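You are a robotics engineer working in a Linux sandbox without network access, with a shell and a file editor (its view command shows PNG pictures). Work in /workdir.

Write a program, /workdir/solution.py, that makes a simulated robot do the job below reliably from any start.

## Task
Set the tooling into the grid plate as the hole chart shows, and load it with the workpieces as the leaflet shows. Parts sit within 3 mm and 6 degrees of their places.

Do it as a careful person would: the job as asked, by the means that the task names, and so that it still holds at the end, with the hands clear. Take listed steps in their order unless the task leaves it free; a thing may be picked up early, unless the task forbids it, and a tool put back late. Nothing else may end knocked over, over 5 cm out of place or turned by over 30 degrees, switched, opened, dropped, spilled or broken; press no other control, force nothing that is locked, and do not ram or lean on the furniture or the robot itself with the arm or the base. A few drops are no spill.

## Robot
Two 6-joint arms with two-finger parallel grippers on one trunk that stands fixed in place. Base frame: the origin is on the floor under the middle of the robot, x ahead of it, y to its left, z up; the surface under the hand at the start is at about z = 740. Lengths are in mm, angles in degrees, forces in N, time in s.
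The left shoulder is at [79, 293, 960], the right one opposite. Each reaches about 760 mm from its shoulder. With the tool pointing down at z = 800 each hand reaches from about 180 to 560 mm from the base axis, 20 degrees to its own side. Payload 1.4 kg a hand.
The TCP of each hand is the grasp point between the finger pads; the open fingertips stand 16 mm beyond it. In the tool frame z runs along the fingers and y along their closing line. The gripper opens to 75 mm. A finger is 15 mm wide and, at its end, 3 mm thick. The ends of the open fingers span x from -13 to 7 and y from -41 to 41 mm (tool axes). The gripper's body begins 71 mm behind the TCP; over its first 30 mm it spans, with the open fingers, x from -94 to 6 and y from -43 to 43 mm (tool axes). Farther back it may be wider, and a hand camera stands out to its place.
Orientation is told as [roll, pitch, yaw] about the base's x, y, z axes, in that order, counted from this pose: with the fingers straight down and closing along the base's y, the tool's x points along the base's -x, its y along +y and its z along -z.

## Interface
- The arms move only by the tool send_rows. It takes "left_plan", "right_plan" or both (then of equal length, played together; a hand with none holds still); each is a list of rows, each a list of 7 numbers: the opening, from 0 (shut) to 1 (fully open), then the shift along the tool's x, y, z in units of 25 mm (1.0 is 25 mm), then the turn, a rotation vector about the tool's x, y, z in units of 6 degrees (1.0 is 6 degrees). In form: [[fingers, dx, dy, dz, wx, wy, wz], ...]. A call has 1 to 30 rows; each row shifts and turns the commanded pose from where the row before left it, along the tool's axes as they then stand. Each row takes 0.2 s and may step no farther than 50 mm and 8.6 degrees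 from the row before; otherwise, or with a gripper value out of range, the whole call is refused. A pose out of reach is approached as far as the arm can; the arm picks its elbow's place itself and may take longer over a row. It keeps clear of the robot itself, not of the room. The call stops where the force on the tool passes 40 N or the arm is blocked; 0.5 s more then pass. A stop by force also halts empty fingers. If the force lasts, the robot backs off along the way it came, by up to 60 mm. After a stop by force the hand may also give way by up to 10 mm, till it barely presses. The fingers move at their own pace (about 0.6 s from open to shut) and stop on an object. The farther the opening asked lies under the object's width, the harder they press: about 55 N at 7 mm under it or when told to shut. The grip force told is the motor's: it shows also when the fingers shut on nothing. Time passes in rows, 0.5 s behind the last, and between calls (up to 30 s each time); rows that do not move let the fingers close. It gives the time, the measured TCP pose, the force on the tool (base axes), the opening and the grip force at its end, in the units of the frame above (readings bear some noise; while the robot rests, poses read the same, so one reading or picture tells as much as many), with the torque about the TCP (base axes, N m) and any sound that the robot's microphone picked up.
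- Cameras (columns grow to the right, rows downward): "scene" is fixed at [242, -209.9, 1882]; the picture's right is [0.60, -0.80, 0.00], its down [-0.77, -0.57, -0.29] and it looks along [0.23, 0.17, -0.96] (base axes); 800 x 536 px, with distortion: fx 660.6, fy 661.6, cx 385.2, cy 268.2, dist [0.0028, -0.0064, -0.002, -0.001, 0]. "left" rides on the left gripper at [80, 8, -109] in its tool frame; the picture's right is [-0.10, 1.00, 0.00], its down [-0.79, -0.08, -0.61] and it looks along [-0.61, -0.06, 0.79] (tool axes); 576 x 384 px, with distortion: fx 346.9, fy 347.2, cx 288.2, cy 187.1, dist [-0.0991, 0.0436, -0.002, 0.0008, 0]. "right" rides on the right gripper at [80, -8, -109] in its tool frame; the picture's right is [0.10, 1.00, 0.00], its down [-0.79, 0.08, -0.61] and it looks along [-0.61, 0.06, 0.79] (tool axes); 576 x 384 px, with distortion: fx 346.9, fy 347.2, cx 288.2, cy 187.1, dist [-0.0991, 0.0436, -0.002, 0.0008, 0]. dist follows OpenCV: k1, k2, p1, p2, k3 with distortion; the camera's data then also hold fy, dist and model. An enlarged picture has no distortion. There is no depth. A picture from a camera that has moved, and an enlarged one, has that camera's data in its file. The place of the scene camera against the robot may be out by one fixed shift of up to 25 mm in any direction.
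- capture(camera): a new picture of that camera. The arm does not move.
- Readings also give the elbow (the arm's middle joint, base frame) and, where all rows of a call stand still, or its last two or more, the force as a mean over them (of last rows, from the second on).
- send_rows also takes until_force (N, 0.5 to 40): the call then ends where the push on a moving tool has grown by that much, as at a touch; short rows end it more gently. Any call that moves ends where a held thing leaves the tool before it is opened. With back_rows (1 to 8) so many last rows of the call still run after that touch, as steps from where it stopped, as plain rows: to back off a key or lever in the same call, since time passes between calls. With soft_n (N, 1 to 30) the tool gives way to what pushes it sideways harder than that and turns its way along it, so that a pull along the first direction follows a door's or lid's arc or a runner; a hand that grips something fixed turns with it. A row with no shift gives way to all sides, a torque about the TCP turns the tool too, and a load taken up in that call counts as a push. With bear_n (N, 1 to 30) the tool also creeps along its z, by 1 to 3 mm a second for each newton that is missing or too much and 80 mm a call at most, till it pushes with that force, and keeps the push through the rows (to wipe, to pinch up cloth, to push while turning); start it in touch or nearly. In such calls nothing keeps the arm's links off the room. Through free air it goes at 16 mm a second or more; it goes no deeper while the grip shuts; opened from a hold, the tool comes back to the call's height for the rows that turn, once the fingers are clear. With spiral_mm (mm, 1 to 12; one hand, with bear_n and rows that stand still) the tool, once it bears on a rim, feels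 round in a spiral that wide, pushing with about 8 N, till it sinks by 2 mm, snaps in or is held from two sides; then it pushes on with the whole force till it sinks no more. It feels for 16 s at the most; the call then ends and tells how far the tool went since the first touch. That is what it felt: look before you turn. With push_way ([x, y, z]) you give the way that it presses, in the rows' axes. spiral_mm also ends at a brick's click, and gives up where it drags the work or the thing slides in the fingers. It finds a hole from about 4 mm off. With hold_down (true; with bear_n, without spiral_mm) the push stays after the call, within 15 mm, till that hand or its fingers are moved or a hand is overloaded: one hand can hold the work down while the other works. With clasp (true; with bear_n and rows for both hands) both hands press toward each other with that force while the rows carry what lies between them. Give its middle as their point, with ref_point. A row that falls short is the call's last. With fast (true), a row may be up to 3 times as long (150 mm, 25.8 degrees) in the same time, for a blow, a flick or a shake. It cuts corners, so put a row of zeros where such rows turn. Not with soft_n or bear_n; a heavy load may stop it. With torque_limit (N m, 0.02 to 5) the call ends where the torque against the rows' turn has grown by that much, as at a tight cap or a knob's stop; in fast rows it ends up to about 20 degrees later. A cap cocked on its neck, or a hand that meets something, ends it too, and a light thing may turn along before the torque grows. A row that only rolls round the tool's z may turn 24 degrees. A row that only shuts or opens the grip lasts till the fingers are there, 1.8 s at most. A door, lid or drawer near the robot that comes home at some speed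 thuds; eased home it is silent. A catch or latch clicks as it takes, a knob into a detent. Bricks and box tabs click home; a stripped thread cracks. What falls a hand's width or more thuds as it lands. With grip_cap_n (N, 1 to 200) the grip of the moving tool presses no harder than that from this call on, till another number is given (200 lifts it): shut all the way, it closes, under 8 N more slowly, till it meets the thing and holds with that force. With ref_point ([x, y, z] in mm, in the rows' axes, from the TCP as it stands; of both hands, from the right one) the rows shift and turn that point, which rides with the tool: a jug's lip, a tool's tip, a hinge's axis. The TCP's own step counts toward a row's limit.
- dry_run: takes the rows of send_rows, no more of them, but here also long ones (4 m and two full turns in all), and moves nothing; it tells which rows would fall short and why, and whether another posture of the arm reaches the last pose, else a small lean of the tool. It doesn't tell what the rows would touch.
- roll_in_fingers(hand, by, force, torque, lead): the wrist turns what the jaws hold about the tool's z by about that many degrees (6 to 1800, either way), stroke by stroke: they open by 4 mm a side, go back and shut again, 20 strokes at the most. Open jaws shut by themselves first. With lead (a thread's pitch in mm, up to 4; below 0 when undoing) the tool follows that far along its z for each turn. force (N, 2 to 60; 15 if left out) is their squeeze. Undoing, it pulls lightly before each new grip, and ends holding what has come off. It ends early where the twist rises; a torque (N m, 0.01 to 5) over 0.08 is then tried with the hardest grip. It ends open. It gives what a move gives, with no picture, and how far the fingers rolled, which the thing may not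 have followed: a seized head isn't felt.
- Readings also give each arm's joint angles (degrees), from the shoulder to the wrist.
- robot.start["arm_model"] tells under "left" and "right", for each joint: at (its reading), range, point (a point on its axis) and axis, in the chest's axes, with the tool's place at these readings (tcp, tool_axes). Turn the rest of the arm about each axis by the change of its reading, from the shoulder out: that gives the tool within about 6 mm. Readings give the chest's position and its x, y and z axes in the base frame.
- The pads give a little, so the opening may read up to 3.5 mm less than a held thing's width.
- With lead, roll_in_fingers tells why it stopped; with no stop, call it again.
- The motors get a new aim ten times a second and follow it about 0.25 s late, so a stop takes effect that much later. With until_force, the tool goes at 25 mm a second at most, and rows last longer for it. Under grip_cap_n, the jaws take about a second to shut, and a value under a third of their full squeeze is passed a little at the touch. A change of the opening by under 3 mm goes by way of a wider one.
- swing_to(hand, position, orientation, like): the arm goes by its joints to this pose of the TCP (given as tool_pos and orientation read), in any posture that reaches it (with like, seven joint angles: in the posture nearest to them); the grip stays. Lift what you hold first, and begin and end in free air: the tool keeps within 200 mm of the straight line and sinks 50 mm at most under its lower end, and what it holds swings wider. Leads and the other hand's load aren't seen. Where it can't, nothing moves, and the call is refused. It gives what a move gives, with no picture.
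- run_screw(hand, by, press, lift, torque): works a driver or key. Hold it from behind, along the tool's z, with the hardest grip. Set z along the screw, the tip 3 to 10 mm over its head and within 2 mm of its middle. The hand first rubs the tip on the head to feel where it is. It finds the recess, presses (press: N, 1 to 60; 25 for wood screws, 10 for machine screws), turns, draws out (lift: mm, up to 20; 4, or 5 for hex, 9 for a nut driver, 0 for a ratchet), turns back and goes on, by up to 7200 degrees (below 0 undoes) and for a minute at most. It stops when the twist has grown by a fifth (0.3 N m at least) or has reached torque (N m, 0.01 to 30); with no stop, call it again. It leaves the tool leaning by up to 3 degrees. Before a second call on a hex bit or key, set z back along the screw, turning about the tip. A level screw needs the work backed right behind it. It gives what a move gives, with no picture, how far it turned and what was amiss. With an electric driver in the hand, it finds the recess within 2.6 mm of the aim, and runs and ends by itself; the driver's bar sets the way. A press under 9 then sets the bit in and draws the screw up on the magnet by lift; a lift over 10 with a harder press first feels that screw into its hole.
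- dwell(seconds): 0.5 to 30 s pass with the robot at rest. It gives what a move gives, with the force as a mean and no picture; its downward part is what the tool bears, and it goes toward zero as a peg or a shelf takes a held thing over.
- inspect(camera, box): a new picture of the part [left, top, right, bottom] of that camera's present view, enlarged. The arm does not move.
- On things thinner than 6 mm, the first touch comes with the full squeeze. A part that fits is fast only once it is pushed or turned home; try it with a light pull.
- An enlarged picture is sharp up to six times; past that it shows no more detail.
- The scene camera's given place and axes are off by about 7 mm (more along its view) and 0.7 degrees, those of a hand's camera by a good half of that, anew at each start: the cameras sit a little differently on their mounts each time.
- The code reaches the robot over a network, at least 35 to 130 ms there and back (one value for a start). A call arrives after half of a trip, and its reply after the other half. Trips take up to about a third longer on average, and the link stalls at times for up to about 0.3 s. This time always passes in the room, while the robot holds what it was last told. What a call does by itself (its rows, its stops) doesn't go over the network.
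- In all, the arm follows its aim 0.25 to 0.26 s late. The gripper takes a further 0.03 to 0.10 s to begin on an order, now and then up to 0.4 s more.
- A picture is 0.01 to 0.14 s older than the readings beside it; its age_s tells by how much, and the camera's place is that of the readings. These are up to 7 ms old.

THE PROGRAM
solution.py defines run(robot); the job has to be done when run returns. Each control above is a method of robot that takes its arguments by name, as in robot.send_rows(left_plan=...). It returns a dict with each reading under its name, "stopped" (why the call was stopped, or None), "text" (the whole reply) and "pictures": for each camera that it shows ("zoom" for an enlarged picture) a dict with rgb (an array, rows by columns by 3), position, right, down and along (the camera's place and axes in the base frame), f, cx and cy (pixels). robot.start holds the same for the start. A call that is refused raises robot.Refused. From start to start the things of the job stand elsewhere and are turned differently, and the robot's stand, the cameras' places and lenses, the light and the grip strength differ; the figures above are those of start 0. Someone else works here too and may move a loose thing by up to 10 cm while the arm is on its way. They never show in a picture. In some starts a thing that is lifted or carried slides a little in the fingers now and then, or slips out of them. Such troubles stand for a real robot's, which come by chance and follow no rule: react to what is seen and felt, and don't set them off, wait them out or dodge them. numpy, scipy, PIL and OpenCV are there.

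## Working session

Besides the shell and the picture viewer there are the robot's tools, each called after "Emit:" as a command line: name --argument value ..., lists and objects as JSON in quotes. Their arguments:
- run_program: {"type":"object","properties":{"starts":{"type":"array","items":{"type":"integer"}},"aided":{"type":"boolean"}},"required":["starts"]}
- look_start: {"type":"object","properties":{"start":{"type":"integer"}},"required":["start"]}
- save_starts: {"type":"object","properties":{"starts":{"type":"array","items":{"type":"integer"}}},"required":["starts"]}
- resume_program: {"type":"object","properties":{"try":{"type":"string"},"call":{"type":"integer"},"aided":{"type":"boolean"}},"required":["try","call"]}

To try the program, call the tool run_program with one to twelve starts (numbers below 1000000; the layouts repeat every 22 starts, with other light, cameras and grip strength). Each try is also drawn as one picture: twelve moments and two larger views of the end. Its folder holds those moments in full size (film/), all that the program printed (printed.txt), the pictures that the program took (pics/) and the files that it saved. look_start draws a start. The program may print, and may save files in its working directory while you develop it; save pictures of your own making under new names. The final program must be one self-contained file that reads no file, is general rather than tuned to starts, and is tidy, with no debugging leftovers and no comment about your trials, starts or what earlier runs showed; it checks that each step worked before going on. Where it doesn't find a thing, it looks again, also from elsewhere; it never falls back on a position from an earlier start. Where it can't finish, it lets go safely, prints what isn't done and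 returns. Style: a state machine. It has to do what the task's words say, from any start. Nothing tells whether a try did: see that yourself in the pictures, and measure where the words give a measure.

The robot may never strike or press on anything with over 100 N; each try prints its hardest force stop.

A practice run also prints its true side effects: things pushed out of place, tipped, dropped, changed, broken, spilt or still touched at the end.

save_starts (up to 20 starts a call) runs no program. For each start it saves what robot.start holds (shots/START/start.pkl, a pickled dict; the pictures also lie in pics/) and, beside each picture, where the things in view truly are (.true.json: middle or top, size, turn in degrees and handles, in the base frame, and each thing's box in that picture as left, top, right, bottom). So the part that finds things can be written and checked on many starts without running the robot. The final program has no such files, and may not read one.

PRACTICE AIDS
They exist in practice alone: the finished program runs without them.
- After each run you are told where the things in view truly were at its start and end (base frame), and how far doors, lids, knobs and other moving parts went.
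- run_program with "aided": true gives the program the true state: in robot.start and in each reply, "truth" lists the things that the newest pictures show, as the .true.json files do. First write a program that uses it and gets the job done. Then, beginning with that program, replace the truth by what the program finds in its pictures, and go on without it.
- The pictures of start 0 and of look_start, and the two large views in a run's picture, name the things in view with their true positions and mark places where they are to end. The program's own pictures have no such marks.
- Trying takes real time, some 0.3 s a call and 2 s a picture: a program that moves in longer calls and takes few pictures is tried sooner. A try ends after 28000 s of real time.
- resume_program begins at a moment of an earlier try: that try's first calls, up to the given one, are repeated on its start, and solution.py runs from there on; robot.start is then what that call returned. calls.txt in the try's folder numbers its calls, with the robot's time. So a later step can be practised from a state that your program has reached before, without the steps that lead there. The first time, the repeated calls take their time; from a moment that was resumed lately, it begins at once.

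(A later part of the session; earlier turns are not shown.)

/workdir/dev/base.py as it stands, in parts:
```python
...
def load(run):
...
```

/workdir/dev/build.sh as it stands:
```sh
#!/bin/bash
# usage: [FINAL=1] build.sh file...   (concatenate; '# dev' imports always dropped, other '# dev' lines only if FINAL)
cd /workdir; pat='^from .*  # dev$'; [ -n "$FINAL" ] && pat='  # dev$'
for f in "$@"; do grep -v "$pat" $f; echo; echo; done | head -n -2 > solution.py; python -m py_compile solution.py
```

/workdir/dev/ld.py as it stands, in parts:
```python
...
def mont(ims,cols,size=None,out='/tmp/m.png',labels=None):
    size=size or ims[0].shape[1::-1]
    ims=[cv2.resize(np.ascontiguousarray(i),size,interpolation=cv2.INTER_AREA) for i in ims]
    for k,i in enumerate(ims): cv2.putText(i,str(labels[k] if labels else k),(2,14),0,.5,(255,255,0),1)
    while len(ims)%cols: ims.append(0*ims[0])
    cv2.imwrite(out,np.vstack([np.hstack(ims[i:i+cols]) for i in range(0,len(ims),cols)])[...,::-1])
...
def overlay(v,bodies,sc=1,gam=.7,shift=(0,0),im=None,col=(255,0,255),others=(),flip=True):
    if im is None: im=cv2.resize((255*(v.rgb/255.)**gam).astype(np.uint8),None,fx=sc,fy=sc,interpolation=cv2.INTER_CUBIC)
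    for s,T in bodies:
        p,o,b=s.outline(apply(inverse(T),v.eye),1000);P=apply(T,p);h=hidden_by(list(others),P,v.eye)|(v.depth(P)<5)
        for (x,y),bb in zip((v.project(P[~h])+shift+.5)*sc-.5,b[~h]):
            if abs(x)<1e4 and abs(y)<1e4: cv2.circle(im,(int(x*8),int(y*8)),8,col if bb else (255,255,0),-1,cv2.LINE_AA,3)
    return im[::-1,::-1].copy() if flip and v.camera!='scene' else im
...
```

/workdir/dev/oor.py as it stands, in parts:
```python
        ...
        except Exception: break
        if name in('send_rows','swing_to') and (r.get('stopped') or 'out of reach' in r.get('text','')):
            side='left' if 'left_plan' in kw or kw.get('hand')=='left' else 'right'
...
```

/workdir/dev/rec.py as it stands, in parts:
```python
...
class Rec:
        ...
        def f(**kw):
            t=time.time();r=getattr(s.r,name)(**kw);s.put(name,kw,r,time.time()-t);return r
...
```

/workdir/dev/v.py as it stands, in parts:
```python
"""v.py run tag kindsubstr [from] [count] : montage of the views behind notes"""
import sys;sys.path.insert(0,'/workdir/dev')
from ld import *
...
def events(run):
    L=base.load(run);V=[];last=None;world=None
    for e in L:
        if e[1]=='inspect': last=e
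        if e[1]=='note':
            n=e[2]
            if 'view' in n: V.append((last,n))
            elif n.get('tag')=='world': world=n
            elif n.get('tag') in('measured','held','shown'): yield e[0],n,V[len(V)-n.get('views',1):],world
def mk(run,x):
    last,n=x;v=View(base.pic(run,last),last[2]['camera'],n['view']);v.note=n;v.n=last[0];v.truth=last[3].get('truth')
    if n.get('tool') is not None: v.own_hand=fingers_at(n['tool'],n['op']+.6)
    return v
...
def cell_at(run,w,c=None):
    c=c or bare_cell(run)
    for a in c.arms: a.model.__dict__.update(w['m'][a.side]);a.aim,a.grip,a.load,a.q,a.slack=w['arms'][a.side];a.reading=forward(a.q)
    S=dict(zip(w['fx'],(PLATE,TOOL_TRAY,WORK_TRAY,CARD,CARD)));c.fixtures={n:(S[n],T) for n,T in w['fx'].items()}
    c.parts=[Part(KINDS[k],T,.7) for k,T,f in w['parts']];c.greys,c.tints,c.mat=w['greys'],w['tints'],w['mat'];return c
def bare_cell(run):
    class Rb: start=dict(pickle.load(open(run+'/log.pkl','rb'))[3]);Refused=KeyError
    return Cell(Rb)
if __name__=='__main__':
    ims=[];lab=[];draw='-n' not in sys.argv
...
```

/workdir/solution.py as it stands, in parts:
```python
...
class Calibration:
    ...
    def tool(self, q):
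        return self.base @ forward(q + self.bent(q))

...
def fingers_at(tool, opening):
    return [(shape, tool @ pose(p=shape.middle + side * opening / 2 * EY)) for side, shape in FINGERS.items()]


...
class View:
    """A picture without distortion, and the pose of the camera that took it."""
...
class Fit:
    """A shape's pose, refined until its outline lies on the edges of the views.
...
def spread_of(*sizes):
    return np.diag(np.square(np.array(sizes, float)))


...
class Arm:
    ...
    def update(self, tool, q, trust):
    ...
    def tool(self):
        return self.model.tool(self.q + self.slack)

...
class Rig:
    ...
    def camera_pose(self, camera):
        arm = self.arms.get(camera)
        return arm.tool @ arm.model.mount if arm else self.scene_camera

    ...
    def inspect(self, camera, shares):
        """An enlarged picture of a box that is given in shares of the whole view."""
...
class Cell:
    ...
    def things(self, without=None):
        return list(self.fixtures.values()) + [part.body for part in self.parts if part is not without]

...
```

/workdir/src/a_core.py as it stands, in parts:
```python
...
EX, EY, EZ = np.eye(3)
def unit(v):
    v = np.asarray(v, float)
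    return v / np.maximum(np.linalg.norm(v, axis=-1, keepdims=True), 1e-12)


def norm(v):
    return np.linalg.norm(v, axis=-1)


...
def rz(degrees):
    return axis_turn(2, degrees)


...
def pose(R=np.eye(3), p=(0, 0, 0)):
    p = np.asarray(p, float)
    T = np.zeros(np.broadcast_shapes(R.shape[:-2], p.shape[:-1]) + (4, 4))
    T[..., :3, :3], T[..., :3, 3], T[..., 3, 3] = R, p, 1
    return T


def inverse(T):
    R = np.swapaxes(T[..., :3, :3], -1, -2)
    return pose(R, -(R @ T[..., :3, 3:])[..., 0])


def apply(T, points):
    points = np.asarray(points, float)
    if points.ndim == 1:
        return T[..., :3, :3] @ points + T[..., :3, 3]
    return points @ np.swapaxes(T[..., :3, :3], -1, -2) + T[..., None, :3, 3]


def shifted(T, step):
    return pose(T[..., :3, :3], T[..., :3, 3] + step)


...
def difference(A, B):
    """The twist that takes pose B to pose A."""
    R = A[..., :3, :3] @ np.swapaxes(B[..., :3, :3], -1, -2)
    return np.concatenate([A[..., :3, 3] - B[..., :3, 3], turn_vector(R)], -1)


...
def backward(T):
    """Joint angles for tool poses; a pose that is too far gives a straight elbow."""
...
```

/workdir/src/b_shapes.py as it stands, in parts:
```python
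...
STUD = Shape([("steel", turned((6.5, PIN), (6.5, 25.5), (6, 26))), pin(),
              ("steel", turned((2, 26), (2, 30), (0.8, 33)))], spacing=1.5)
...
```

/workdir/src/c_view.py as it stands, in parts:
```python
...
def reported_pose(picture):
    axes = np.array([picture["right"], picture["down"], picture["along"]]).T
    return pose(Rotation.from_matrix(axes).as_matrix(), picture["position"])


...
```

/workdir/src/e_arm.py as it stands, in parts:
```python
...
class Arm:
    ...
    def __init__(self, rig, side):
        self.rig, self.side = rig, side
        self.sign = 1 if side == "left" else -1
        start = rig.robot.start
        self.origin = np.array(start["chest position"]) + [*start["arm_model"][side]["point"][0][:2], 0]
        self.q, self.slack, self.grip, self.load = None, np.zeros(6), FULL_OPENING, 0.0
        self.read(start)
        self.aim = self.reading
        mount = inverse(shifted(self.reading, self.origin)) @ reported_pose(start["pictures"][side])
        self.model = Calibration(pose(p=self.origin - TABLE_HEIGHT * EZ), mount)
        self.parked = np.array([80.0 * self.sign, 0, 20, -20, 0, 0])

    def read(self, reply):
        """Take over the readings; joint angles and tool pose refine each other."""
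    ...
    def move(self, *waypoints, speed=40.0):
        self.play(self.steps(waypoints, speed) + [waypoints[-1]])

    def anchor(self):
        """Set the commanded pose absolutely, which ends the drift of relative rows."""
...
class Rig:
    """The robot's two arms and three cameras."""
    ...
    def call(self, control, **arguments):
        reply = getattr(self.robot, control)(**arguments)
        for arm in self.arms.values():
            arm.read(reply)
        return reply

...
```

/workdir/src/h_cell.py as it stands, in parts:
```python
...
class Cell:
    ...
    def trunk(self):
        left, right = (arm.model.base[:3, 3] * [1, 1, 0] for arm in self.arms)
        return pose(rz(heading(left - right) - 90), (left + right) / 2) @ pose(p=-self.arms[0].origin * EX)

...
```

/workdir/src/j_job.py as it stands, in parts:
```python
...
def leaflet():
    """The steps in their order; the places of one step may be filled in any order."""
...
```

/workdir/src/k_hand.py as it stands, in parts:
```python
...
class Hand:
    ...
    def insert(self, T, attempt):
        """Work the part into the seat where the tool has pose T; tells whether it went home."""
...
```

View /workdir/runs/021_start96/film.png

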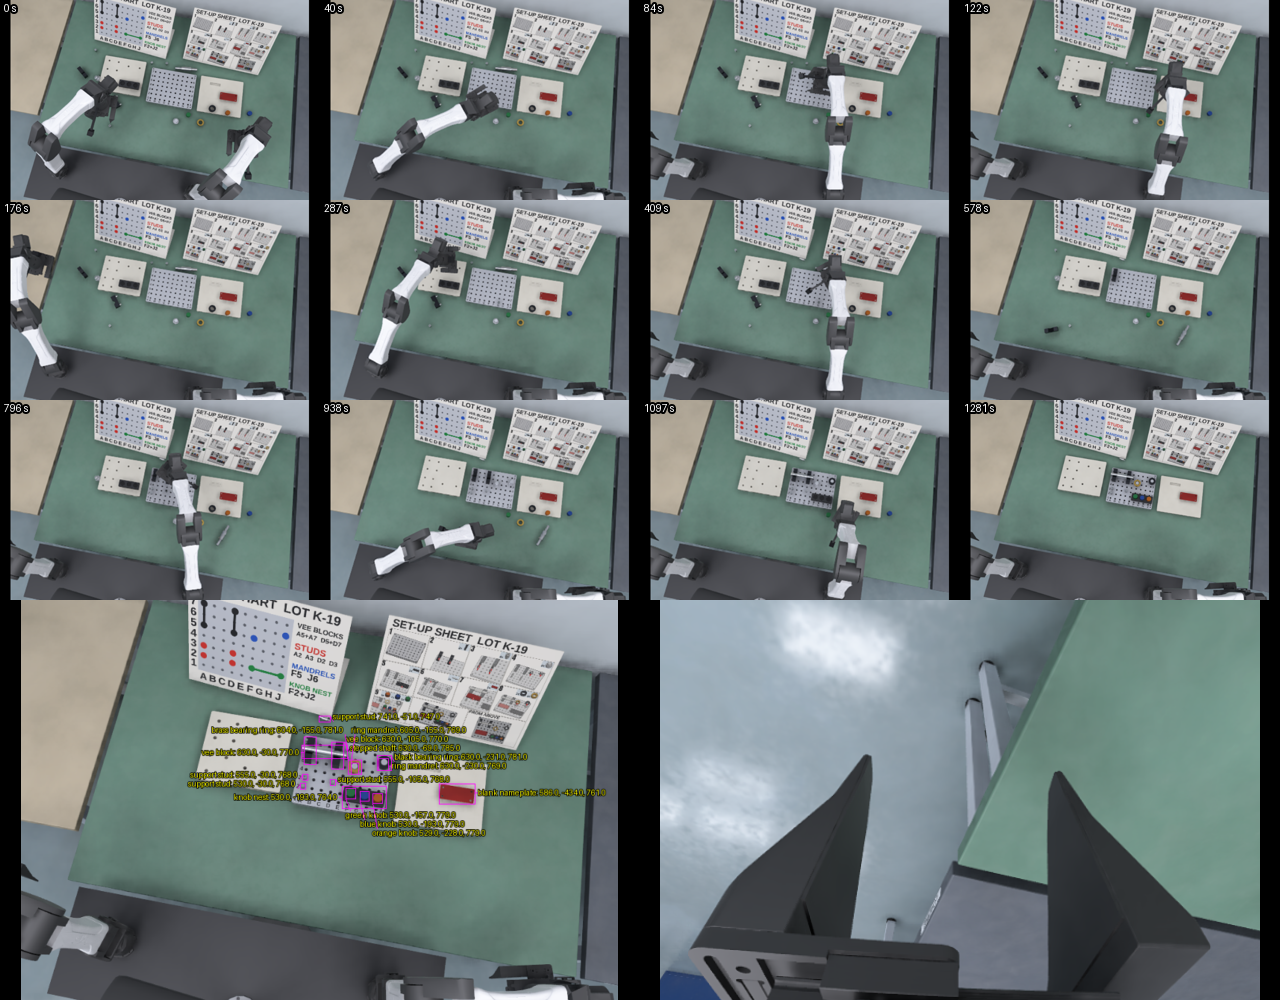

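```bash
cd /workdir && cat > /tmp/a.py <<'E'
import sys;sys.path.insert(0,'/workdir/dev')
from v import *
np.set_printoptions(precision=1,suppress=True,linewidth=200)
run='runs/021_start103';c=bare_cell(run);a=c.arms[1]
L=base.load(run);ims=[]
for e in L:
    if e[1]=='send_rows': a.read(e[3]);last=e
    if e[1]=='inspect' and e[0] in(153,155,167,169,214,252,254,304,306):
        p=e[3]['pictures']['zoom'];T=shifted(reported_pose(p)@inverse(a.model.given_mount),-a.origin)
        print(e[0],a.q,difference(T,a.reading),len(last[2]['right_plan']),e[2]['box'],p['f'],p['cx'],p['cy'],p['age_s'],a.opening)
        ims.append(base.pic(run,e)['rgb'])
mont(ims,3,(384,256))
E
python /tmp/a.py
```

```text
153 [ 21.3  57.4 -44.8 -45.8   0.7 -60.5] [-0.9  1.4 -1.2 -0.2  0.1  0.1] 29 [235, 70, 336, 138] 1924.6 303.3 656.5 0.051 74.9
155 [ 12.6  53.9 -29.2 -59.7  20.3  65.5] [ 1.4  0.  -0.4  0.  -0.1 -0. ] 17 [220, 89, 325, 159] 1878.9 374.2 535.9 0.025 74.9
167 [ 20.3  60.2 -48.2 -44.8   3.  -54.4] [ 0.5  1.   0.6 -0.1 -0.2 -0.1] 9 [234, 84, 339, 153] 1884.4 297.5 566.7 0.024 74.9
169 [ 11.1  57.6 -36.8 -54.4  23.5  71.4] [ 1.7  0.2 -0.1 -0.  -0.2 -0.1] 17 [223, 87, 328, 157] 1878.9 357.9 546.9 0.045 74.9
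214 [ 18.5  61.2 -50.4 -43.7   7.3 -47.5] [ 0.2  1.1 -0.3 -0.2 -0.  -0.1] 9 [228, 81, 333, 150] 1884.4 330.7 583.5 0.034 74.9
252 [ 21.8  59.5 -46.8 -45.5  -0.2 -61. ] [-0.3  0.9 -0.  -0.2 -0.  -0. ] 9 [235, 85, 339, 154] 1903.4 294.7 565.1 0.026 74.6
254 [ 12.8  53.6 -28.9 -60.7  19.9  64.8] [ 1.6 -0.7 -0.  -0.  -0.1  0. ] 17 [225, 87, 328, 155] 1921.3 353.8 560.3 0.044 74.6
304 [ 21.9  59.9 -47.3 -45.4  -0.3 -60.8] [-0.1  1.  -0.4 -0.1 -0.  -0.1] 9 [235, 85, 339, 155] 1878.9 294.6 557.4 0.045 74.9
306 [ 12.8  53.6 -29.1 -60.7  19.6  64.5] [ 1.3 -0.4 -0.1 -0.  -0.1 -0. ] 17 [227, 86, 331, 156] 1878.9 338.7 552.1 0.043 74.9
```

View /tmp/m.png

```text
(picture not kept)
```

```bash
cd /workdir && cat > /tmp/a.py <<'E'
import sys;sys.path.insert(0,'/workdir/dev')
from v import *
np.set_printoptions(precision=1,suppress=True,linewidth=200)
run='runs/021_start103';c=bare_cell(run);a=c.arms[1]
L=base.load(run);ims=[];lab=[]
for e in L:
    if e[1] in('send_rows','swing_to'):
        a.read(e[3]);last=e
        if 156<=e[0]<=166 or 247<=e[0]<=251 or 299<=e[0]<=303: print(e[0],e[1],e[3]['time_s'],a.q,e[3]['right_tool_pos'],e[3]['right_ft_force'],e[3]['right_torque'],e[2].get('position',''),e[2].get('hand',''))
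    if e[1]=='inspect': li=e
    if e[1]=='note' and e[2].get('tag')=='world': w=e[2]
    if e[1]=='note' and 'view' in e[2] and e[0] in(159,206,250,258,302,310):
        v=mk(run,(li,e[2]));T=w['parts'][w['part']][1];ims.append(overlay(v,[(STUD,T)]));lab.append(str(e[0]))
mont(ims,3,(384,256),labels=lab)
E
python /tmp/a.py
```

```text
156 send_rows 239.0 [ 22.1  75.6 -56.7 -70.9  -4.1  -6.3] [701.6, -47.0, 821.2] [-8.5, -4.0, -0.6] [0.03, -0.03, 0.04]  
157 swing_to 239.7 [ 22.1  75.7 -58.4 -70.9  -4.1  -6.3] [706.5, -44.9, 832.0] [-4.6, -2.0, 0.4] [0.03, -0.05, 0.04] [703.2, -44.2, 820.8] right
158 send_rows 242.3 [ 22.4  76.4 -58.2 -70.6  -4.6  -6.5] [702.7, -43.8, 821.8] [-5.7, -2.0, 0.9] [0.01, -0.01, 0.02]  
160 send_rows 244.9 [ 22.5  80.9 -62.3 -73.6  -4.9  -6.8] [713.5, -39.5, 806.5] [-3.4, -0.8, -0.7] [0.03, -0.01, 0.0]  
161 swing_to 245.6 [ 22.5  83.1 -63.7 -71.4  -4.9  -6.8] [706.1, -42.4, 785.1] [8.4, 2.4, -2.9] [-0.03, 0.06, 0.02] [99.5, 523.3, 956.2] left
162 swing_to 246.4 [ 22.4  82.  -61.9 -73.9  -4.8  -6.8] [710.9, -41.8, 791.4] [-1.7, -0.4, 0.0] [0.03, -0.05, -0.06] [713.5, -39.5, 806.5] right
163 send_rows 247.6 [ 22.4  82.2 -61.  -74.6  -4.9  -6.8] [709.4, -42.4, 785.3] [1.0, 0.3, 0.1] [-0.01, -0.01, 0.01]  
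164 send_rows 248.3 [ 22.4  82.2 -61.  -74.6  -4.9  -6.8] [709.4, -42.4, 785.3] [1.9, -0.2, -0.1] [-0.02, -0.01, -0.01]  
165 send_rows 250.7 [ 22.4  79.5 -62.3 -70.1  -4.9  -6.8] [707.5, -42.8, 813.6] [-5.9, -1.8, -1.3] [0.07, -0.11, 0.01]  
166 send_rows 253.2 [ 20.3  60.2 -48.2 -44.8   3.  -54.4] [615.3, -46.8, 884.5] [6.4, 1.8, 0.4] [-0.03, -0.02, -0.03]  
247 send_rows 398.2 [ 21.9  75.4 -56.8 -71.   -3.   -4.8] [702.5, -47.4, 823.9] [-7.8, -4.1, 0.3] [0.0, 0.01, 0.07]  
248 swing_to 398.9 [ 21.9  75.7 -58.  -71.1  -3.   -4.8] [706.1, -45.6, 829.1] [-5.1, -3.0, -0.3] [0.0, -0.05, 0.01] [703.4, -44.6, 820.8] right
249 send_rows 401.5 [ 22.2  77.3 -58.8 -70.3  -3.5  -5.3] [702.1, -45.3, 813.8] [5.1, 1.1, -0.4] [-0.01, 0.05, -0.04]  
251 send_rows 404.1 [ 21.8  59.5 -46.8 -45.5  -0.2 -61. ] [614.3, -37.6, 884.8] [-1.9, -0.2, -1.8] [-0.03, -0.12, 0.04]  
299 send_rows 503.2 [ 21.9  75.8 -57.3 -70.5  -2.8  -4.6] [701.6, -47.4, 821.2] [-7.9, -3.0, 0.5] [0.02, 0.04, 0.04]  
300 swing_to 504.0 [ 21.9  75.8 -57.4 -70.5  -2.8  -4.6] [702.0, -47.2, 822.0] [-6.7, -3.6, -0.1] [0.0, 0.02, 0.06] [703.8, -44.3, 820.9] right
301 send_rows 506.6 [ 22.2  77.9 -58.9 -70.3  -3.5  -5.1] [700.8, -45.5, 808.1] [6.2, 3.2, -1.4] [0.02, 0.05, -0.04]  
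303 send_rows 509.2 [ 21.9  59.9 -47.3 -45.4  -0.3 -60.8] [614.8, -36.8, 883.8] [5.3, 2.0, -0.3] [-0.02, -0.03, 0.01]  
```

View /tmp/m.png

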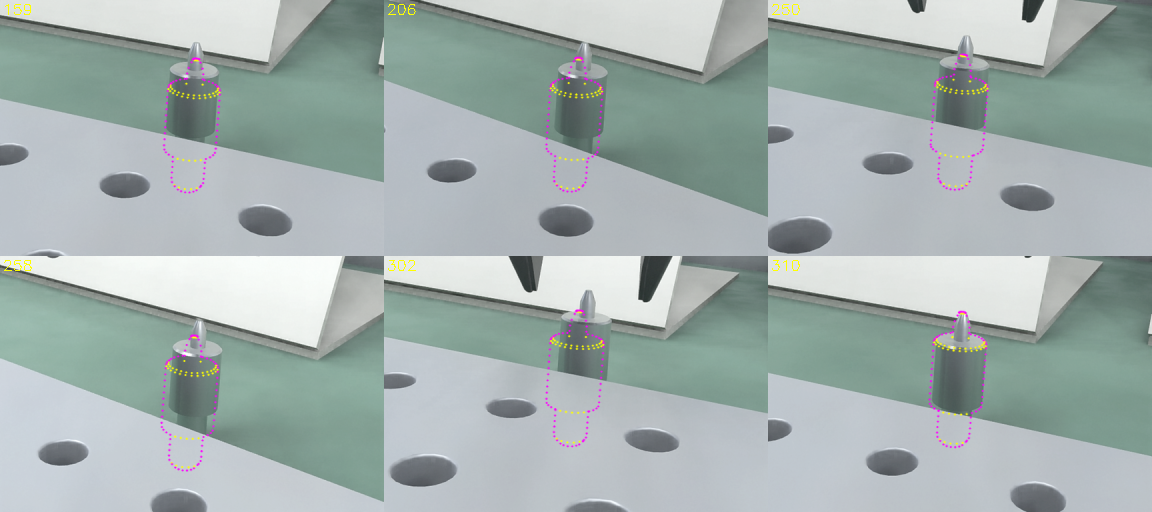

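```bash
cd /workdir && cat > dev/far.py <<'E'
import sys,glob,re
rows=[]
for d in sorted(glob.glob('runs/0%s*/log.txt'%sys.argv[1])):
    t=open(d).read()
    for m in re.finditer(r'  plan ([\d.]+) \[\((.*?)\n(?:.*\n)??PICK call (\d+) .*?mem=\d+ (.*?) at.*\n((?:(?:  |STOP).*\n)*)',t):
        arr=re.findall(r'array\(\[(.*?)\]\)',m[2]);q=[a for a in arr if a.count(',')==5][0];q=[float(x) for x in q.split(',')]
        b=m[5];f=lambda p:re.sub(r'\s+',' ',' '.join(re.findall(p,b)[:1]))
        rows.append((q[2],'%s %s %s c%s q%s settle%s sight %s op %s %s'%(d[5:-8].replace('start',''),m[3],m[4][:8],m[1],[int(x) for x in q[1:]],f(r'settle (\[.*?\])'),f(r'sight (.*)'),f(r'opening (.*)'),'STOP' if 'STOP' in b else '')))
for r in sorted(rows)[:int(sys.argv[2])]: print(r[1])
E
python dev/far.py '[12][901]' 26
```

```text
020_66 238 vee bloc c37.0 q[82, -62, -63, 4, 4] settle[3.89 0.61 6.78] sight 0.80 [-0.17 2.57 -1.23] op 65.3 of 66 
021_102 355 mandrel c14.4 q[83, -61, -76, 10, 0] settle[1.38 2.69 6.4 ] sight 0.75 [-1.05 1. -1.86] op 0.0 of 20 
021_97 802 orange k c11.9 q[81, -61, -66, 3, 3] settle[ 0.27 1.91 -2.91] sight 0.25 [0.84 2.72 0.58] op 0.0 of 24 STOP
021_97 828 orange k c11.9 q[81, -61, -65, 1, 0] settle[ 1.49 -3.13 6.44] sight 0.28 [ 0.22 -0.6 -0.27] op  
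021_96 158 stud c16.3 q[81, -60, -70, 3, -2] settle[2.82 3.09 8.82] sight 0.66 [-1.99 0.78 -1.71] op 11.1 of 13 
021_97 755 orange k c11.2 q[81, -59, -68, -24, -25] settle[ 2.79 -3.56 8.34] sight 0.28 [-5.35 -0.51 2.87] op  
021_103 298 stud c14.3 q[79, -57, -75, -3, -5] settle[ 2.48 2.92 12.21] sight 0.21 [-0.29 1.45 2.58] op  
021_97 794 orange k c10.5 q[80, -57, -70, -24, -24] settle[-0.21 1.81 -0.97] sight 0.28 [-2.45 2.3 2.84] op  
021_103 155 stud c14.4 q[79, -56, -75, -5, -7] settle[-0.11 1.01 -1.29] sight 0.61 [-6.58 -2.44 -2.37] op  STOP
021_103 202 stud c14.4 q[79, -56, -75, 7, 4] settle[ 0.58 1.15 -1.36] sight 0.63 [-6.99 -2.74 -2.1 ] op  STOP
021_103 246 stud c14.1 q[79, -56, -75, -3, -5] settle[0.95 2.22 6.55] sight 0.16 [1.74 1.04 2.62] op  
021_103 254 stud c14.2 q[79, -56, -76, 7, 4] settle[-2.33 -0.58 -4.43] sight 0.64 [-6.69 -2.89 -2.12] op  STOP
020_83 733 shaft c30.9 q[83, -55, -70, -1, 89] settle[0.37 0.78 1.23] sight 0.81 [ 0.89 -0.66 1.27] op 15.2 of 16 
021_97 861 orange k c7.5 q[79, -54, -72, 21, 20] settle[ -3.11 3.46 -10.74] sight 0.74 [-1.72 3.7 -2.36] op 22.8 of 24 
020_75 208 vee bloc c30.9 q[82, -53, -80, -22, -53] settle[-0.53 -0.91 0.09] sight 0.83 [-1.3 -0.77 -0.69] op 0.0 of 20 
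021_103 306 stud c13.3 q[78, -53, -77, -5, -7] settle[-1.09 1.14 -2.97] sight 0.67 [-4.3 -1.04 1.19] op 11.5 of 13 
020_73 461 shaft c16.1 q[77, -52, -60, -35, -58] settle[-0.38 -1.55 2.64] sight 0.77 [ 0.76 -0.29 0.26] op 23.1 of 24 
020_75 871 orange k c9.9 q[77, -51, -73, 23, 21] settle[-0.72 0.39 -5.41] sight 0.75 [-2.65 -1.03 -0.67] op 22.4 of 24 
021_96 260 shaft c19.9 q[76, -51, -56, -3, -91] settle[ 2.83 -2.94 3.2 ] sight 0.72 [-0.12 -0.83 -1.41] op 15.1 of 16 
020_69 628 black ri c6.5 q[76, -50, -71, -2, 6] settle[-2.5 -3.4 -3.35] sight 0.68 [-0.81 -2. -0.03] op 34.7 of 36 
020_74 631 shaft c20.4 q[75, -50, -56, -11, -93] settle[ 2.08 -0.96 2.74] sight 0.79 [-0.13 0.27 0.42] op 15.2 of 16 
020_77 435 mandrel c7.7 q[76, -50, -66, -19, -19] settle[1.45 2.32 1.83] sight 0.72 [-2.96 1.85 -1.09] op 18.2 of 20 
021_96 193 stud c28.1 q[78, -50, -84, -3, -45] settle[-0.24 -2.3 0.66] sight 0.71 [-2.9 0.15 -0.72] op 0.0 of 19 
020_72 616 brass ri c13.6 q[74, -49, -59, 2, 30] settle[2. 0.31 5.71] sight 0.71 [ 3.02 -1.94 0.1 ] op 6.0 of 36 
020_83 798 nameplat c15.0 q[77, -48, -32, -37, 92] settle[2. 1.43 3.9 ] sight 0.85 [0.04 0.76 0.04] op 39.0 of 40 
020_74 313 stud c11.6 q[76, -47, -80, 7, 31] settle[ 0.14 1.4 -1.13] sight 0.70 [-0.13 -0.17 0.47] op 11.6 of 13 
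```

```bash
cd /workdir && cat dev/tr.py; cat > /tmp/a.py <<'E'
import sys;sys.path.insert(0,'/workdir/dev')
from v import *
np.set_printoptions(precision=1,suppress=True,linewidth=200)
for run in sorted(glob.glob('runs/021*')):
    L=base.load(run);pl=None
    tr=[t for e in L if e[1]!='note' for t in (e[3].get('truth') or [])]
    if run.endswith('101'): print(type(L[0][3]['truth']),str(L[0][3]['truth'])[:600])
    break
E
python /tmp/a.py
```

```text
"""tr.py 020_83 name from to : truth track"""
import sys;sys.path.insert(0,'/workdir/dev')
import base
L=base.load('runs/'+sys.argv[1].replace('_','_start'));last={};t=0
for e in L:
    t=e[3].get('time_s',t)
    if int(sys.argv[3])<=e[0]<=int(sys.argv[4]):
        for x in e[3].get('truth') or []:
            if sys.argv[2] in x['name']:
                s=(x.get('centre'),x.get('yaw'),x.get('tilt'))
                if s not in last.setdefault("l",[]): print(e[0],'t=%.0f'%t,x['name'],*s)
                last["l"].append(s)
<class 'list'> [{'name': 'vee block', 'centre': [645.0, 500.0, 758.0], 'size': [20.0, 66.0, 36.0], 'yaw': 93.0, 'tilt': 0, 'foot_top_z': [740.0, 776.0]}, {'name': 'vee block', 'centre': [482.0, 506.0, 758.0], 'size': [20.0, 66.0, 36.0], 'yaw': 35.0, 'tilt': 0, 'foot_top_z': [740.0, 776.0]}, {'name': 'stepped shaft', 'centre': [518.0, -159.0, 764.0], 'size': [120.0, 24.0, 24.0], 'yaw': 162.0, 'tilt': 0, 'foot_top_z': [752.0, 776.0]}, {'name': 'support stud', 'centre': [645.0, 209.0, 746.0], 'size': [13.0, 13.0, 33.0], 'yaw': -35.0, 'tilt': 90, 'foot_top_z': [739.0, 754.0]}, {'name': 'support stud', 'centre': 
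```

```bash
cd /workdir && cat > dev/me.py <<'E'
"""measurement errors against truth"""
import sys;sys.path.insert(0,'/workdir/dev')
from v import *
np.set_printoptions(precision=1,suppress=True,linewidth=200)
out=[]
for run in sorted(glob.glob('runs/0%s*'%sys.argv[1])):
    L=base.load(run);pl=None;P=[];tr=[]
    for e in L:
        if e[1]!='note':
            tr=e[3].get('truth') or tr
            for t in tr:
                if 'grid' in t['name'] and pl is None: pl=t
            if e[1]=='inspect': side=e[2]['camera']
        elif e[2].get('tag')=='world': w=e[2]
        elif e[2].get('tag')=='measured' and pl:
            F=pose(rz((pl['yaw']+45)%90-45),[*pl['centre'][:2],740]);T=e[2]['T'];k=e[2]['k'].split()[-1]
            c=[apply(inverse(F),np.array(t['centre'])) for t in tr if t['name'].endswith(k)]
            if c:
                c=min(c,key=lambda c:norm(c-T[:3,3]))
                if norm(c-T[:3,3])<14: P.append((e[0],k,c,T[:3,3],w['m'][side]['base'][:3,3]))
    C=np.array([p[2] for p in P]);M=np.array([p[3] for p in P])
    a=np.clip(np.degrees(np.sum(np.cross(C[:,:2],M[:,:2]))/np.sum(C[:,:2]**2)),-.5,.5);C=C@rz(a).T
    for p,c in zip(P,C):
        u=unit((c-p[4])*[1,1,0]);d=p[3]-c
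        out.append((norm((c-p[4])[:2]),d@u,d@np.cross(EZ,u),d[2],run[5:].replace('start',''),p[0],p[1]))
A=np.array([o[:4] for o in out])
for lo,hi in((0,400),(400,500),(500,600),(600,660),(660,900)):
    s=A[(A[:,0]>lo)&(A[:,0]<=hi)];print(lo,hi,len(s),s[:,1:].mean(0),s[:,1:].std(0),abs(s[:,1:]).max(0))
for o in sorted(out,key=lambda o:-norm(np.array(o[1:4])))[:14]: print(np.array(o[:4]),*o[4:])
E
python dev/me.py '2[01]' 2>&1 | grep -v Warn
```

```text
Traceback (most recent call last):
  File "/workdir/dev/me.py", line 22, in <module>
    a=np.clip(np.degrees(np.sum(np.cross(C[:,:2],M[:,:2]))/np.sum(C[:,:2]**2)),-.5,.5);C=C@rz(a).T
                                         ~^^^^^^
IndexError: too many indices for array: array is 1-dimensional, but 2 were indexed
```

```bash
cd /workdir && python - <<'E'
import pickle
e=pickle.load(open('runs/021_start103/log.pkl','rb'))
for t in e[3]['truth']:
    if 'stud' in t['name'] or not any(k in t['name'] for k in('knob','vee','ring','shaft')): print(t['name'],t.get('centre') or t.get('top'),t.get('yaw'),list(t))
E
```

```text
support stud [709.0, -48.0, 756.0] -49.0 ['name', 'centre', 'size', 'yaw', 'tilt', 'foot_top_z']
support stud [482.0, 383.0, 756.0] -60.0 ['name', 'centre', 'size', 'yaw', 'tilt', 'foot_top_z']
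support stud [305.0, 70.0, 756.0] -35.0 ['name', 'centre', 'size', 'yaw', 'tilt', 'foot_top_z']
support stud [421.0, 138.0, 756.0] -80.0 ['name', 'centre', 'size', 'yaw', 'tilt', 'foot_top_z']
blank nameplate [580.0, -388.0, 761.0] -89.0 ['name', 'centre', 'size', 'yaw', 'tilt', 'foot_top_z']
```

```bash
cd /workdir && cat > dev/me.py <<'E'
"""measurement errors against truth"""
import sys;sys.path.insert(0,'/workdir/dev')
from v import *
np.set_printoptions(precision=1,suppress=True,linewidth=200)
def frame(run,L):
    """base -> W, from the placed parts"""
    w=[e[2] for e in L if e[1]=='note' and e[2].get('tag')=='world'][-1];F=cell_at(run,w).trunk@pose(p=-740*EZ)
    tr={(t['name'],tuple(t['centre'])) for e in L[-40:] if e[1]!='note' for t in e[3].get('truth') or []}
    pl=[p for s in leaflet() for p in s]
    for lim in(25,12,3):
        pr=[]
        for n,c in tr:
            if 'stud' in n and lim>5: continue
            x=apply(F,np.array(c));o=[p.T[:3,3] for p in pl if n.endswith(p.kind.name.split()[-1]) and(n.split()[-1] not in('knob',) or n.split()[0]==p.kind.name.split()[0])]
            o=min(o,key=lambda o:norm(o-x))
            if norm(o-x)<lim: pr.append((x,o))
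        A,B=map(np.array,zip(*pr));a,b=A-A.mean(0),B-B.mean(0)
        R=rz(np.degrees(np.cross(a,b)[:,2].sum()/(a[:,:2]**2).sum()));F=pose(R,(B.mean(0)-R@A.mean(0))*[1,1,0])@F
    return F
if __name__=='__main__':
  out=[]
  for run in sorted(glob.glob('runs/0%s*'%sys.argv[1])):
    L=base.load(run);tr=[]
    try: F=frame(run,L)
    except Exception as x: print(run,x);continue
    for e in L:
        if e[1]!='note':
            tr=e[3].get('truth') or tr
            if e[1]=='inspect': side=e[2]['camera']
        elif e[2].get('tag')=='world': w=e[2]
        elif e[2].get('tag')=='measured':
            T=e[2]['T'];k=e[2]['k'].split()[-1]
            c=[apply(F,np.array(t['centre'])) for t in tr if t['name'].endswith(k)]
            if c:
                c=min(c,key=lambda c:norm(c-T[:3,3]));b=w['m'][side]['base'][:3,3];u=unit((c-b)*[1,1,0]);d=T[:3,3]-c
                if norm(d)<12: out.append((norm((c-b)[:2]),d@u,d@np.cross(EZ,u),d[2],run[5:].replace('start',''),e[0],k))
  A=np.array([o[:4] for o in out])
  for lo,hi in((0,400),(400,500),(500,600),(600,660),(660,900)):
    s=A[(A[:,0]>lo)&(A[:,0]<=hi)];print(lo,hi,len(s),s[:,1:].mean(0),s[:,1:].std(0),abs(s[:,1:]).max(0))
  for o in sorted(out,key=lambda o:-norm(np.array(o[1:4])))[:14]: print(np.array(o[:4]),*o[4:])
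E
python dev/me.py '2[01]' 2>&1 | grep -v Warn
```

```text
runs/020_start75 not enough values to unpack (expected 2, got 0)
runs/021_start97 not enough values to unpack (expected 2, got 0)
0 400 106 [ 0.2  0.  -0.8] [0.9 0.9 1. ] [2.7 3.4 3.3]
400 500 85 [ 0.6 -0.1 -0. ] [0.7 1.  1.1] [2.2 3.7 2.6]
500 600 80 [ 1.  -0.1 -0.1] [0.9 1.  1.1] [3.8 3.  3.1]
600 660 45 [ 0.9 -0.1  0.7] [1.1 1.  1.2] [3.6 3.5 2.8]
660 900 37 [ 0.8 -0.3  1.4] [2.1 0.8 1.4] [8.7 1.8 5.8]
[695.2   8.7  -1.8  -1.6] 021_102 372 mandrel
[678.9  -4.7   0.8   5.8] 020_79 426 stud
[503.6   3.    3.   -2.3] 020_74 157 block
[682.2   2.6  -1.2   3.9] 021_103 306 stud
[659.7   3.6  -1.2  -2.3] 020_69 628 ring
[503.1   1.6   2.7  -3. ] 021_96 291 block
[643.5   1.8   3.5   1.1] 021_96 443 stud
[682.2   2.2  -1.    3.2] 021_103 202 stud
[392.4   2.7   0.   -2.9] 021_92 545 ring
[682.2   2.5  -0.9   2.9] 021_103 298 stud
[366.1  -1.4  -1.6  -3.3] 021_106 468 shaft
[643.9   1.4   3.1   1.9] 020_74 281 stud
[682.2   1.9  -1.    3.2] 021_103 254 stud
[682.2   2.   -0.8   3.2] 021_103 155 stud
```

```bash
cd /workdir && cp solution.py bak/solution021.py && cat > /tmp/exp.py <<'E'
def run(robot):
    robot=Rec(robot)
    for k in range(24): robot.inspect(camera='right',box=[150,0,426,184])
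    robot.dwell(seconds=1.0)
    for k in range(6): robot.inspect(camera='right',box=[150,0,426,184])
E
(echo "import numpy as np"; cat dev/rec.py /tmp/exp.py) > solution.py
```

```text
(no output)
```

Emit:
resume_program --try "021_start103" --call 301 --aided true

```text
start 103: the program ran to its end; ended at 510 s after 31 calls; force stops 3, the hardest at 40 N; side effects: none; picture: runs/022_start103/film.png
truly, at the start (base frame, mm): vee block middle [368.0, 220.0, 758.0], turned -4.0 degrees; vee block middle [561.0, 374.0, 758.0], turned -68.0 degrees; stepped shaft middle [713.0, -363.0, 752.0], turned -74.0 degrees; support stud middle [709.0, -48.0, 756.0], turned -49.0 degrees; support stud middle [482.0, 383.0, 756.0], turned -60.0 degrees; support stud middle [305.0, 70.0, 756.0], turned -35.0 degrees; support stud middle [421.0, 138.0, 756.0], turned -80.0 degrees; blank nameplate middle [580.0, -388.0, 761.0], turned -89.0 degrees; ring mandrel middle [467.0, -122.0, 757.0], turned -38.0 degrees; brass bearing ring middle [412.0, -362.0, 747.0], turned -116.0 degrees; ring mandrel middle [636.0, 378.0, 757.0], turned 106.0 degrees; black bearing ring middle [482.0, -466.0, 755.0], turned -59.0 degrees; knob nest middle [445.0, 78.0, 755.0], turned -171.0 degrees; green knob middle [463.0, -261.0, 750.0], turned 75.0 degrees; blue knob middle [589.0, -252.0, 762.0], turned -143.0 degrees; orange knob middle [561.0, -512.0, 750.0], turned 59.0 degrees
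truly, at the end (base frame, mm): vee block middle [368.0, 220.0, 758.0], turned -4.0 degrees; vee block middle [561.0, 374.0, 758.0], turned -68.0 degrees; stepped shaft middle [713.0, -363.0, 752.0], turned -74.0 degrees; support stud middle [709.0, -48.0, 756.0], turned -49.0 degrees; support stud middle [482.0, 383.0, 756.0], turned -60.0 degrees; support stud middle [305.0, 70.0, 756.0], turned -35.0 degrees; support stud middle [421.0, 138.0, 756.0], turned -80.0 degrees; blank nameplate middle [580.0, -388.0, 761.0], turned -89.0 degrees; ring mandrel middle [467.0, -122.0, 757.0], turned -38.0 degrees; brass bearing ring middle [412.0, -362.0, 747.0], turned -116.0 degrees; ring mandrel middle [636.0, 378.0, 757.0], turned 106.0 degrees; black bearing ring middle [482.0, -466.0, 755.0], turned -59.0 degrees; knob nest middle [445.0, 78.0, 755.0], turned -171.0 degrees; green knob middle [463.0, -261.0, 750.0], turned 75.0 degrees; blue knob middle [589.0, -252.0, 762.0], turned -143.0 degrees; orange knob middle [561.0, -512.0, 750.0], turned 59.0 degrees
```

```bash
cd /workdir && cp bak/solution021.py solution.py; cat > /tmp/a.py <<'E'
import sys;sys.path.insert(0,'/workdir/dev')
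from v import *
np.set_printoptions(precision=2,suppress=True,linewidth=200)
old='runs/021_start103';w=[e[2] for e in base.load(old) if e[1]=='note' and e[2].get('tag')=='world' and e[0]==298][0]
c=cell_at(old,w);a=c.arms[1]
run='runs/022_start103';L=base.load(run);a.read(L[0][3])
for e in L[1:]:
    if e[1]!='inspect': a.read(e[3]);print(e[1],a.q);continue
    p=base.pic(run,e);a.update(reported_pose(p)@inverse(a.model.given_mount),a.q,.1)
    v=View(p,'right',c.rig.camera_pose('right'));v.doubt=.02;v.own_hand=fingers_at(a.tool,a.opening+.6)
    sh,T=c.fixtures['plate'];f=max((Fit(sh,shifted(T,z*EZ),spread_of(4,4,4,1,1,1),[v],c.things()[1:],(8,4,2,1)) for z in(-6,-3,0,3,6,9)),key=lambda f:f.support)
    true=T@inverse(f.T)@v.T
    if e[0]<14 or e[0]>22: print(e[0],p['age_s'],a.q[1:4],a.tool[2,3].round(1),'%.2f'%f.support,difference(true,v.T))
E
python /tmp/a.py; tail -3 runs/022_start103/calls.txt
```

```text
1 0.043 [ 78.07 -59.13 -70.28] 51.9 0.85 [-10.84  -1.86  -2.93  -0.09   0.16   0.21]
2 0.046 [ 78.14 -59.25 -70.2 ] 51.7 0.83 [-10.64  -2.13  -2.92  -0.06   0.12   0.3 ]
3 0.039 [ 78.18 -59.32 -70.16] 51.6 0.77 [-10.01  -2.17  -3.62  -0.04  -0.2    0.33]
4 0.043 [ 78.16 -59.26 -70.19] 51.3 0.80 [-10.51  -2.17  -2.55  -0.06   0.08   0.1 ]
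5 0.046 [ 78.15 -59.24 -70.2 ] 51.2 0.81 [-10.03  -2.19  -3.16   0.02  -0.2    0.31]
6 0.04 [ 78.15 -59.23 -70.21] 51.1 0.80 [-10.43  -2.13  -2.6   -0.04  -0.02   0.13]
7 0.033 [ 78.14 -59.23 -70.21] 51.1 0.85 [-10.39  -2.24  -2.56  -0.     0.     0.24]
8 0.036 [ 78.14 -59.22 -70.21] 51.1 0.85 [-10.45  -2.27  -2.4   -0.01   0.06   0.23]
9 0.03 [ 78.14 -59.22 -70.21] 51.1 0.84 [-10.36  -2.2   -2.58   0.01  -0.01   0.24]
10 0.023 [ 78.14 -59.22 -70.21] 51.1 0.80 [-10.22  -2.17  -2.62   0.02   0.     0.2 ]
11 0.05 [ 78.14 -59.22 -70.21] 51.1 0.84 [-10.4   -2.23  -2.44   0.     0.05   0.22]
12 0.043 [ 78.14 -59.22 -70.21] 51.1 0.83 [-10.38  -2.2   -2.5    0.01   0.03   0.2 ]
13 0.037 [ 78.14 -59.22 -70.21] 51.1 0.85 [-10.41  -2.24  -2.38  -0.02   0.06   0.21]
23 0.021 [ 78.14 -59.22 -70.21] 51.1 0.84 [-10.36  -2.17  -2.65   0.02  -0.06   0.2 ]
24 0.024 [ 78.13 -59.23 -70.2 ] 51.1 0.85 [-10.43  -2.22  -2.36  -0.01   0.06   0.19]
dwell [ 22.23  77.8  -58.7  -70.39  -3.51  -5.12]
26 0.036 [ 78.05 -59.04 -70.33] 51.6 0.85 [-10.54  -2.31  -2.63  -0.06   0.12   0.19]
27 0.029 [ 78.1  -59.15 -70.25] 51.6 0.84 [-10.33  -2.27  -3.11  -0.    -0.06   0.23]
28 0.032 [ 78.12 -59.2  -70.22] 51.6 0.85 [-10.59  -2.33  -2.61  -0.04   0.13   0.19]
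29 0.036 [ 78.13 -59.22 -70.21] 51.6 0.84 [-10.46  -2.34  -2.85   0.     0.05   0.25]
30 0.029 [ 78.13 -59.23 -70.2 ] 51.6 0.84 [-10.62  -2.29  -2.65  -0.06   0.11   0.15]
31 0.033 [ 78.14 -59.23 -70.2 ] 51.6 0.80 [-10.32  -2.24  -3.15  -0.    -0.08   0.2 ]
330 509.9 s inspect
331 510.0 s inspect
332 510.0 s inspect
```

```bash
cd /workdir && cat > /tmp/exp.py <<'E'
def run(robot):
    robot=Rec(robot);robot.start=dict(robot.start);s0=pickle.load(open('/workdir/runs/021_start103/log.pkl','rb'))[3]
    now=robot.start;robot.start=s0;rig=Rig(robot);a=rig.arms['right'];a.read(now);a.aim=a.reading;a.grip=40
    T=shifted(a.reading,25*EZ);u=unit(T[:3,3]*[1,1,0])
    for d in (0,-4,-8,-14,-25,-50,-100,-50,-25,-14,-8,-4,0,'a',2,'a',-25,'a'):
        try:
            if d=='a': a.anchor()
            else: a.move(backward(shifted(T,d*u)),speed=10)
        except Stopped as s: print(s)
        rig.call('dwell',seconds=0.5)
        robot.inspect(camera='right',box=[150,0,426,184])
E
dev/build.sh src/*.py dev/rec.py /tmp/exp.py
```

```text
(no output)
```

Emit:
resume_program --try "021_start103" --call 301 --aided true

```text
start 103: the program ran to its end; ended at 548 s after 54 calls; force stops 0; side effects: none; picture: runs/023_start103/film.png
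truly, at the start (base frame, mm): vee block middle [368.0, 220.0, 758.0], turned -4.0 degrees; vee block middle [561.0, 374.0, 758.0], turned -68.0 degrees; stepped shaft middle [713.0, -363.0, 752.0], turned -74.0 degrees; support stud middle [709.0, -48.0, 756.0], turned -49.0 degrees; support stud middle [482.0, 383.0, 756.0], turned -60.0 degrees; support stud middle [305.0, 70.0, 756.0], turned -35.0 degrees; support stud middle [421.0, 138.0, 756.0], turned -80.0 degrees; blank nameplate middle [580.0, -388.0, 761.0], turned -89.0 degrees; ring mandrel middle [467.0, -122.0, 757.0], turned -38.0 degrees; brass bearing ring middle [412.0, -362.0, 747.0], turned -116.0 degrees; ring mandrel middle [636.0, 378.0, 757.0], turned 106.0 degrees; black bearing ring middle [482.0, -466.0, 755.0], turned -59.0 degrees; knob nest middle [445.0, 78.0, 755.0], turned -171.0 degrees; green knob middle [463.0, -261.0, 750.0], turned 75.0 degrees; blue knob middle [589.0, -252.0, 762.0], turned -143.0 degrees; orange knob middle [561.0, -512.0, 750.0], turned 59.0 degrees
truly, at the end (base frame, mm): vee block middle [368.0, 220.0, 758.0], turned -4.0 degrees; vee block middle [561.0, 374.0, 758.0], turned -68.0 degrees; stepped shaft middle [713.0, -363.0, 752.0], turned -74.0 degrees; support stud middle [709.0, -48.0, 756.0], turned -49.0 degrees; support stud middle [482.0, 383.0, 756.0], turned -60.0 degrees; support stud middle [305.0, 70.0, 756.0], turned -35.0 degrees; support stud middle [421.0, 138.0, 756.0], turned -80.0 degrees; blank nameplate middle [580.0, -388.0, 761.0], turned -89.0 degrees; ring mandrel middle [467.0, -122.0, 757.0], turned -38.0 degrees; brass bearing ring middle [412.0, -362.0, 747.0], turned -116.0 degrees; ring mandrel middle [636.0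, 378.0, 757.0], turned 106.0 degrees; black bearing ring middle [482.0, -466.0, 755.0], turned -59.0 degrees; knob nest middle [445.0, 78.0, 755.0], turned -171.0 degrees; green knob middle [463.0, -261.0, 750.0], turned 75.0 degrees; blue knob middle [589.0, -252.0, 762.0], turned -143.0 degrees; orange knob middle [561.0, -512.0, 750.0], turned 59.0 degrees
```

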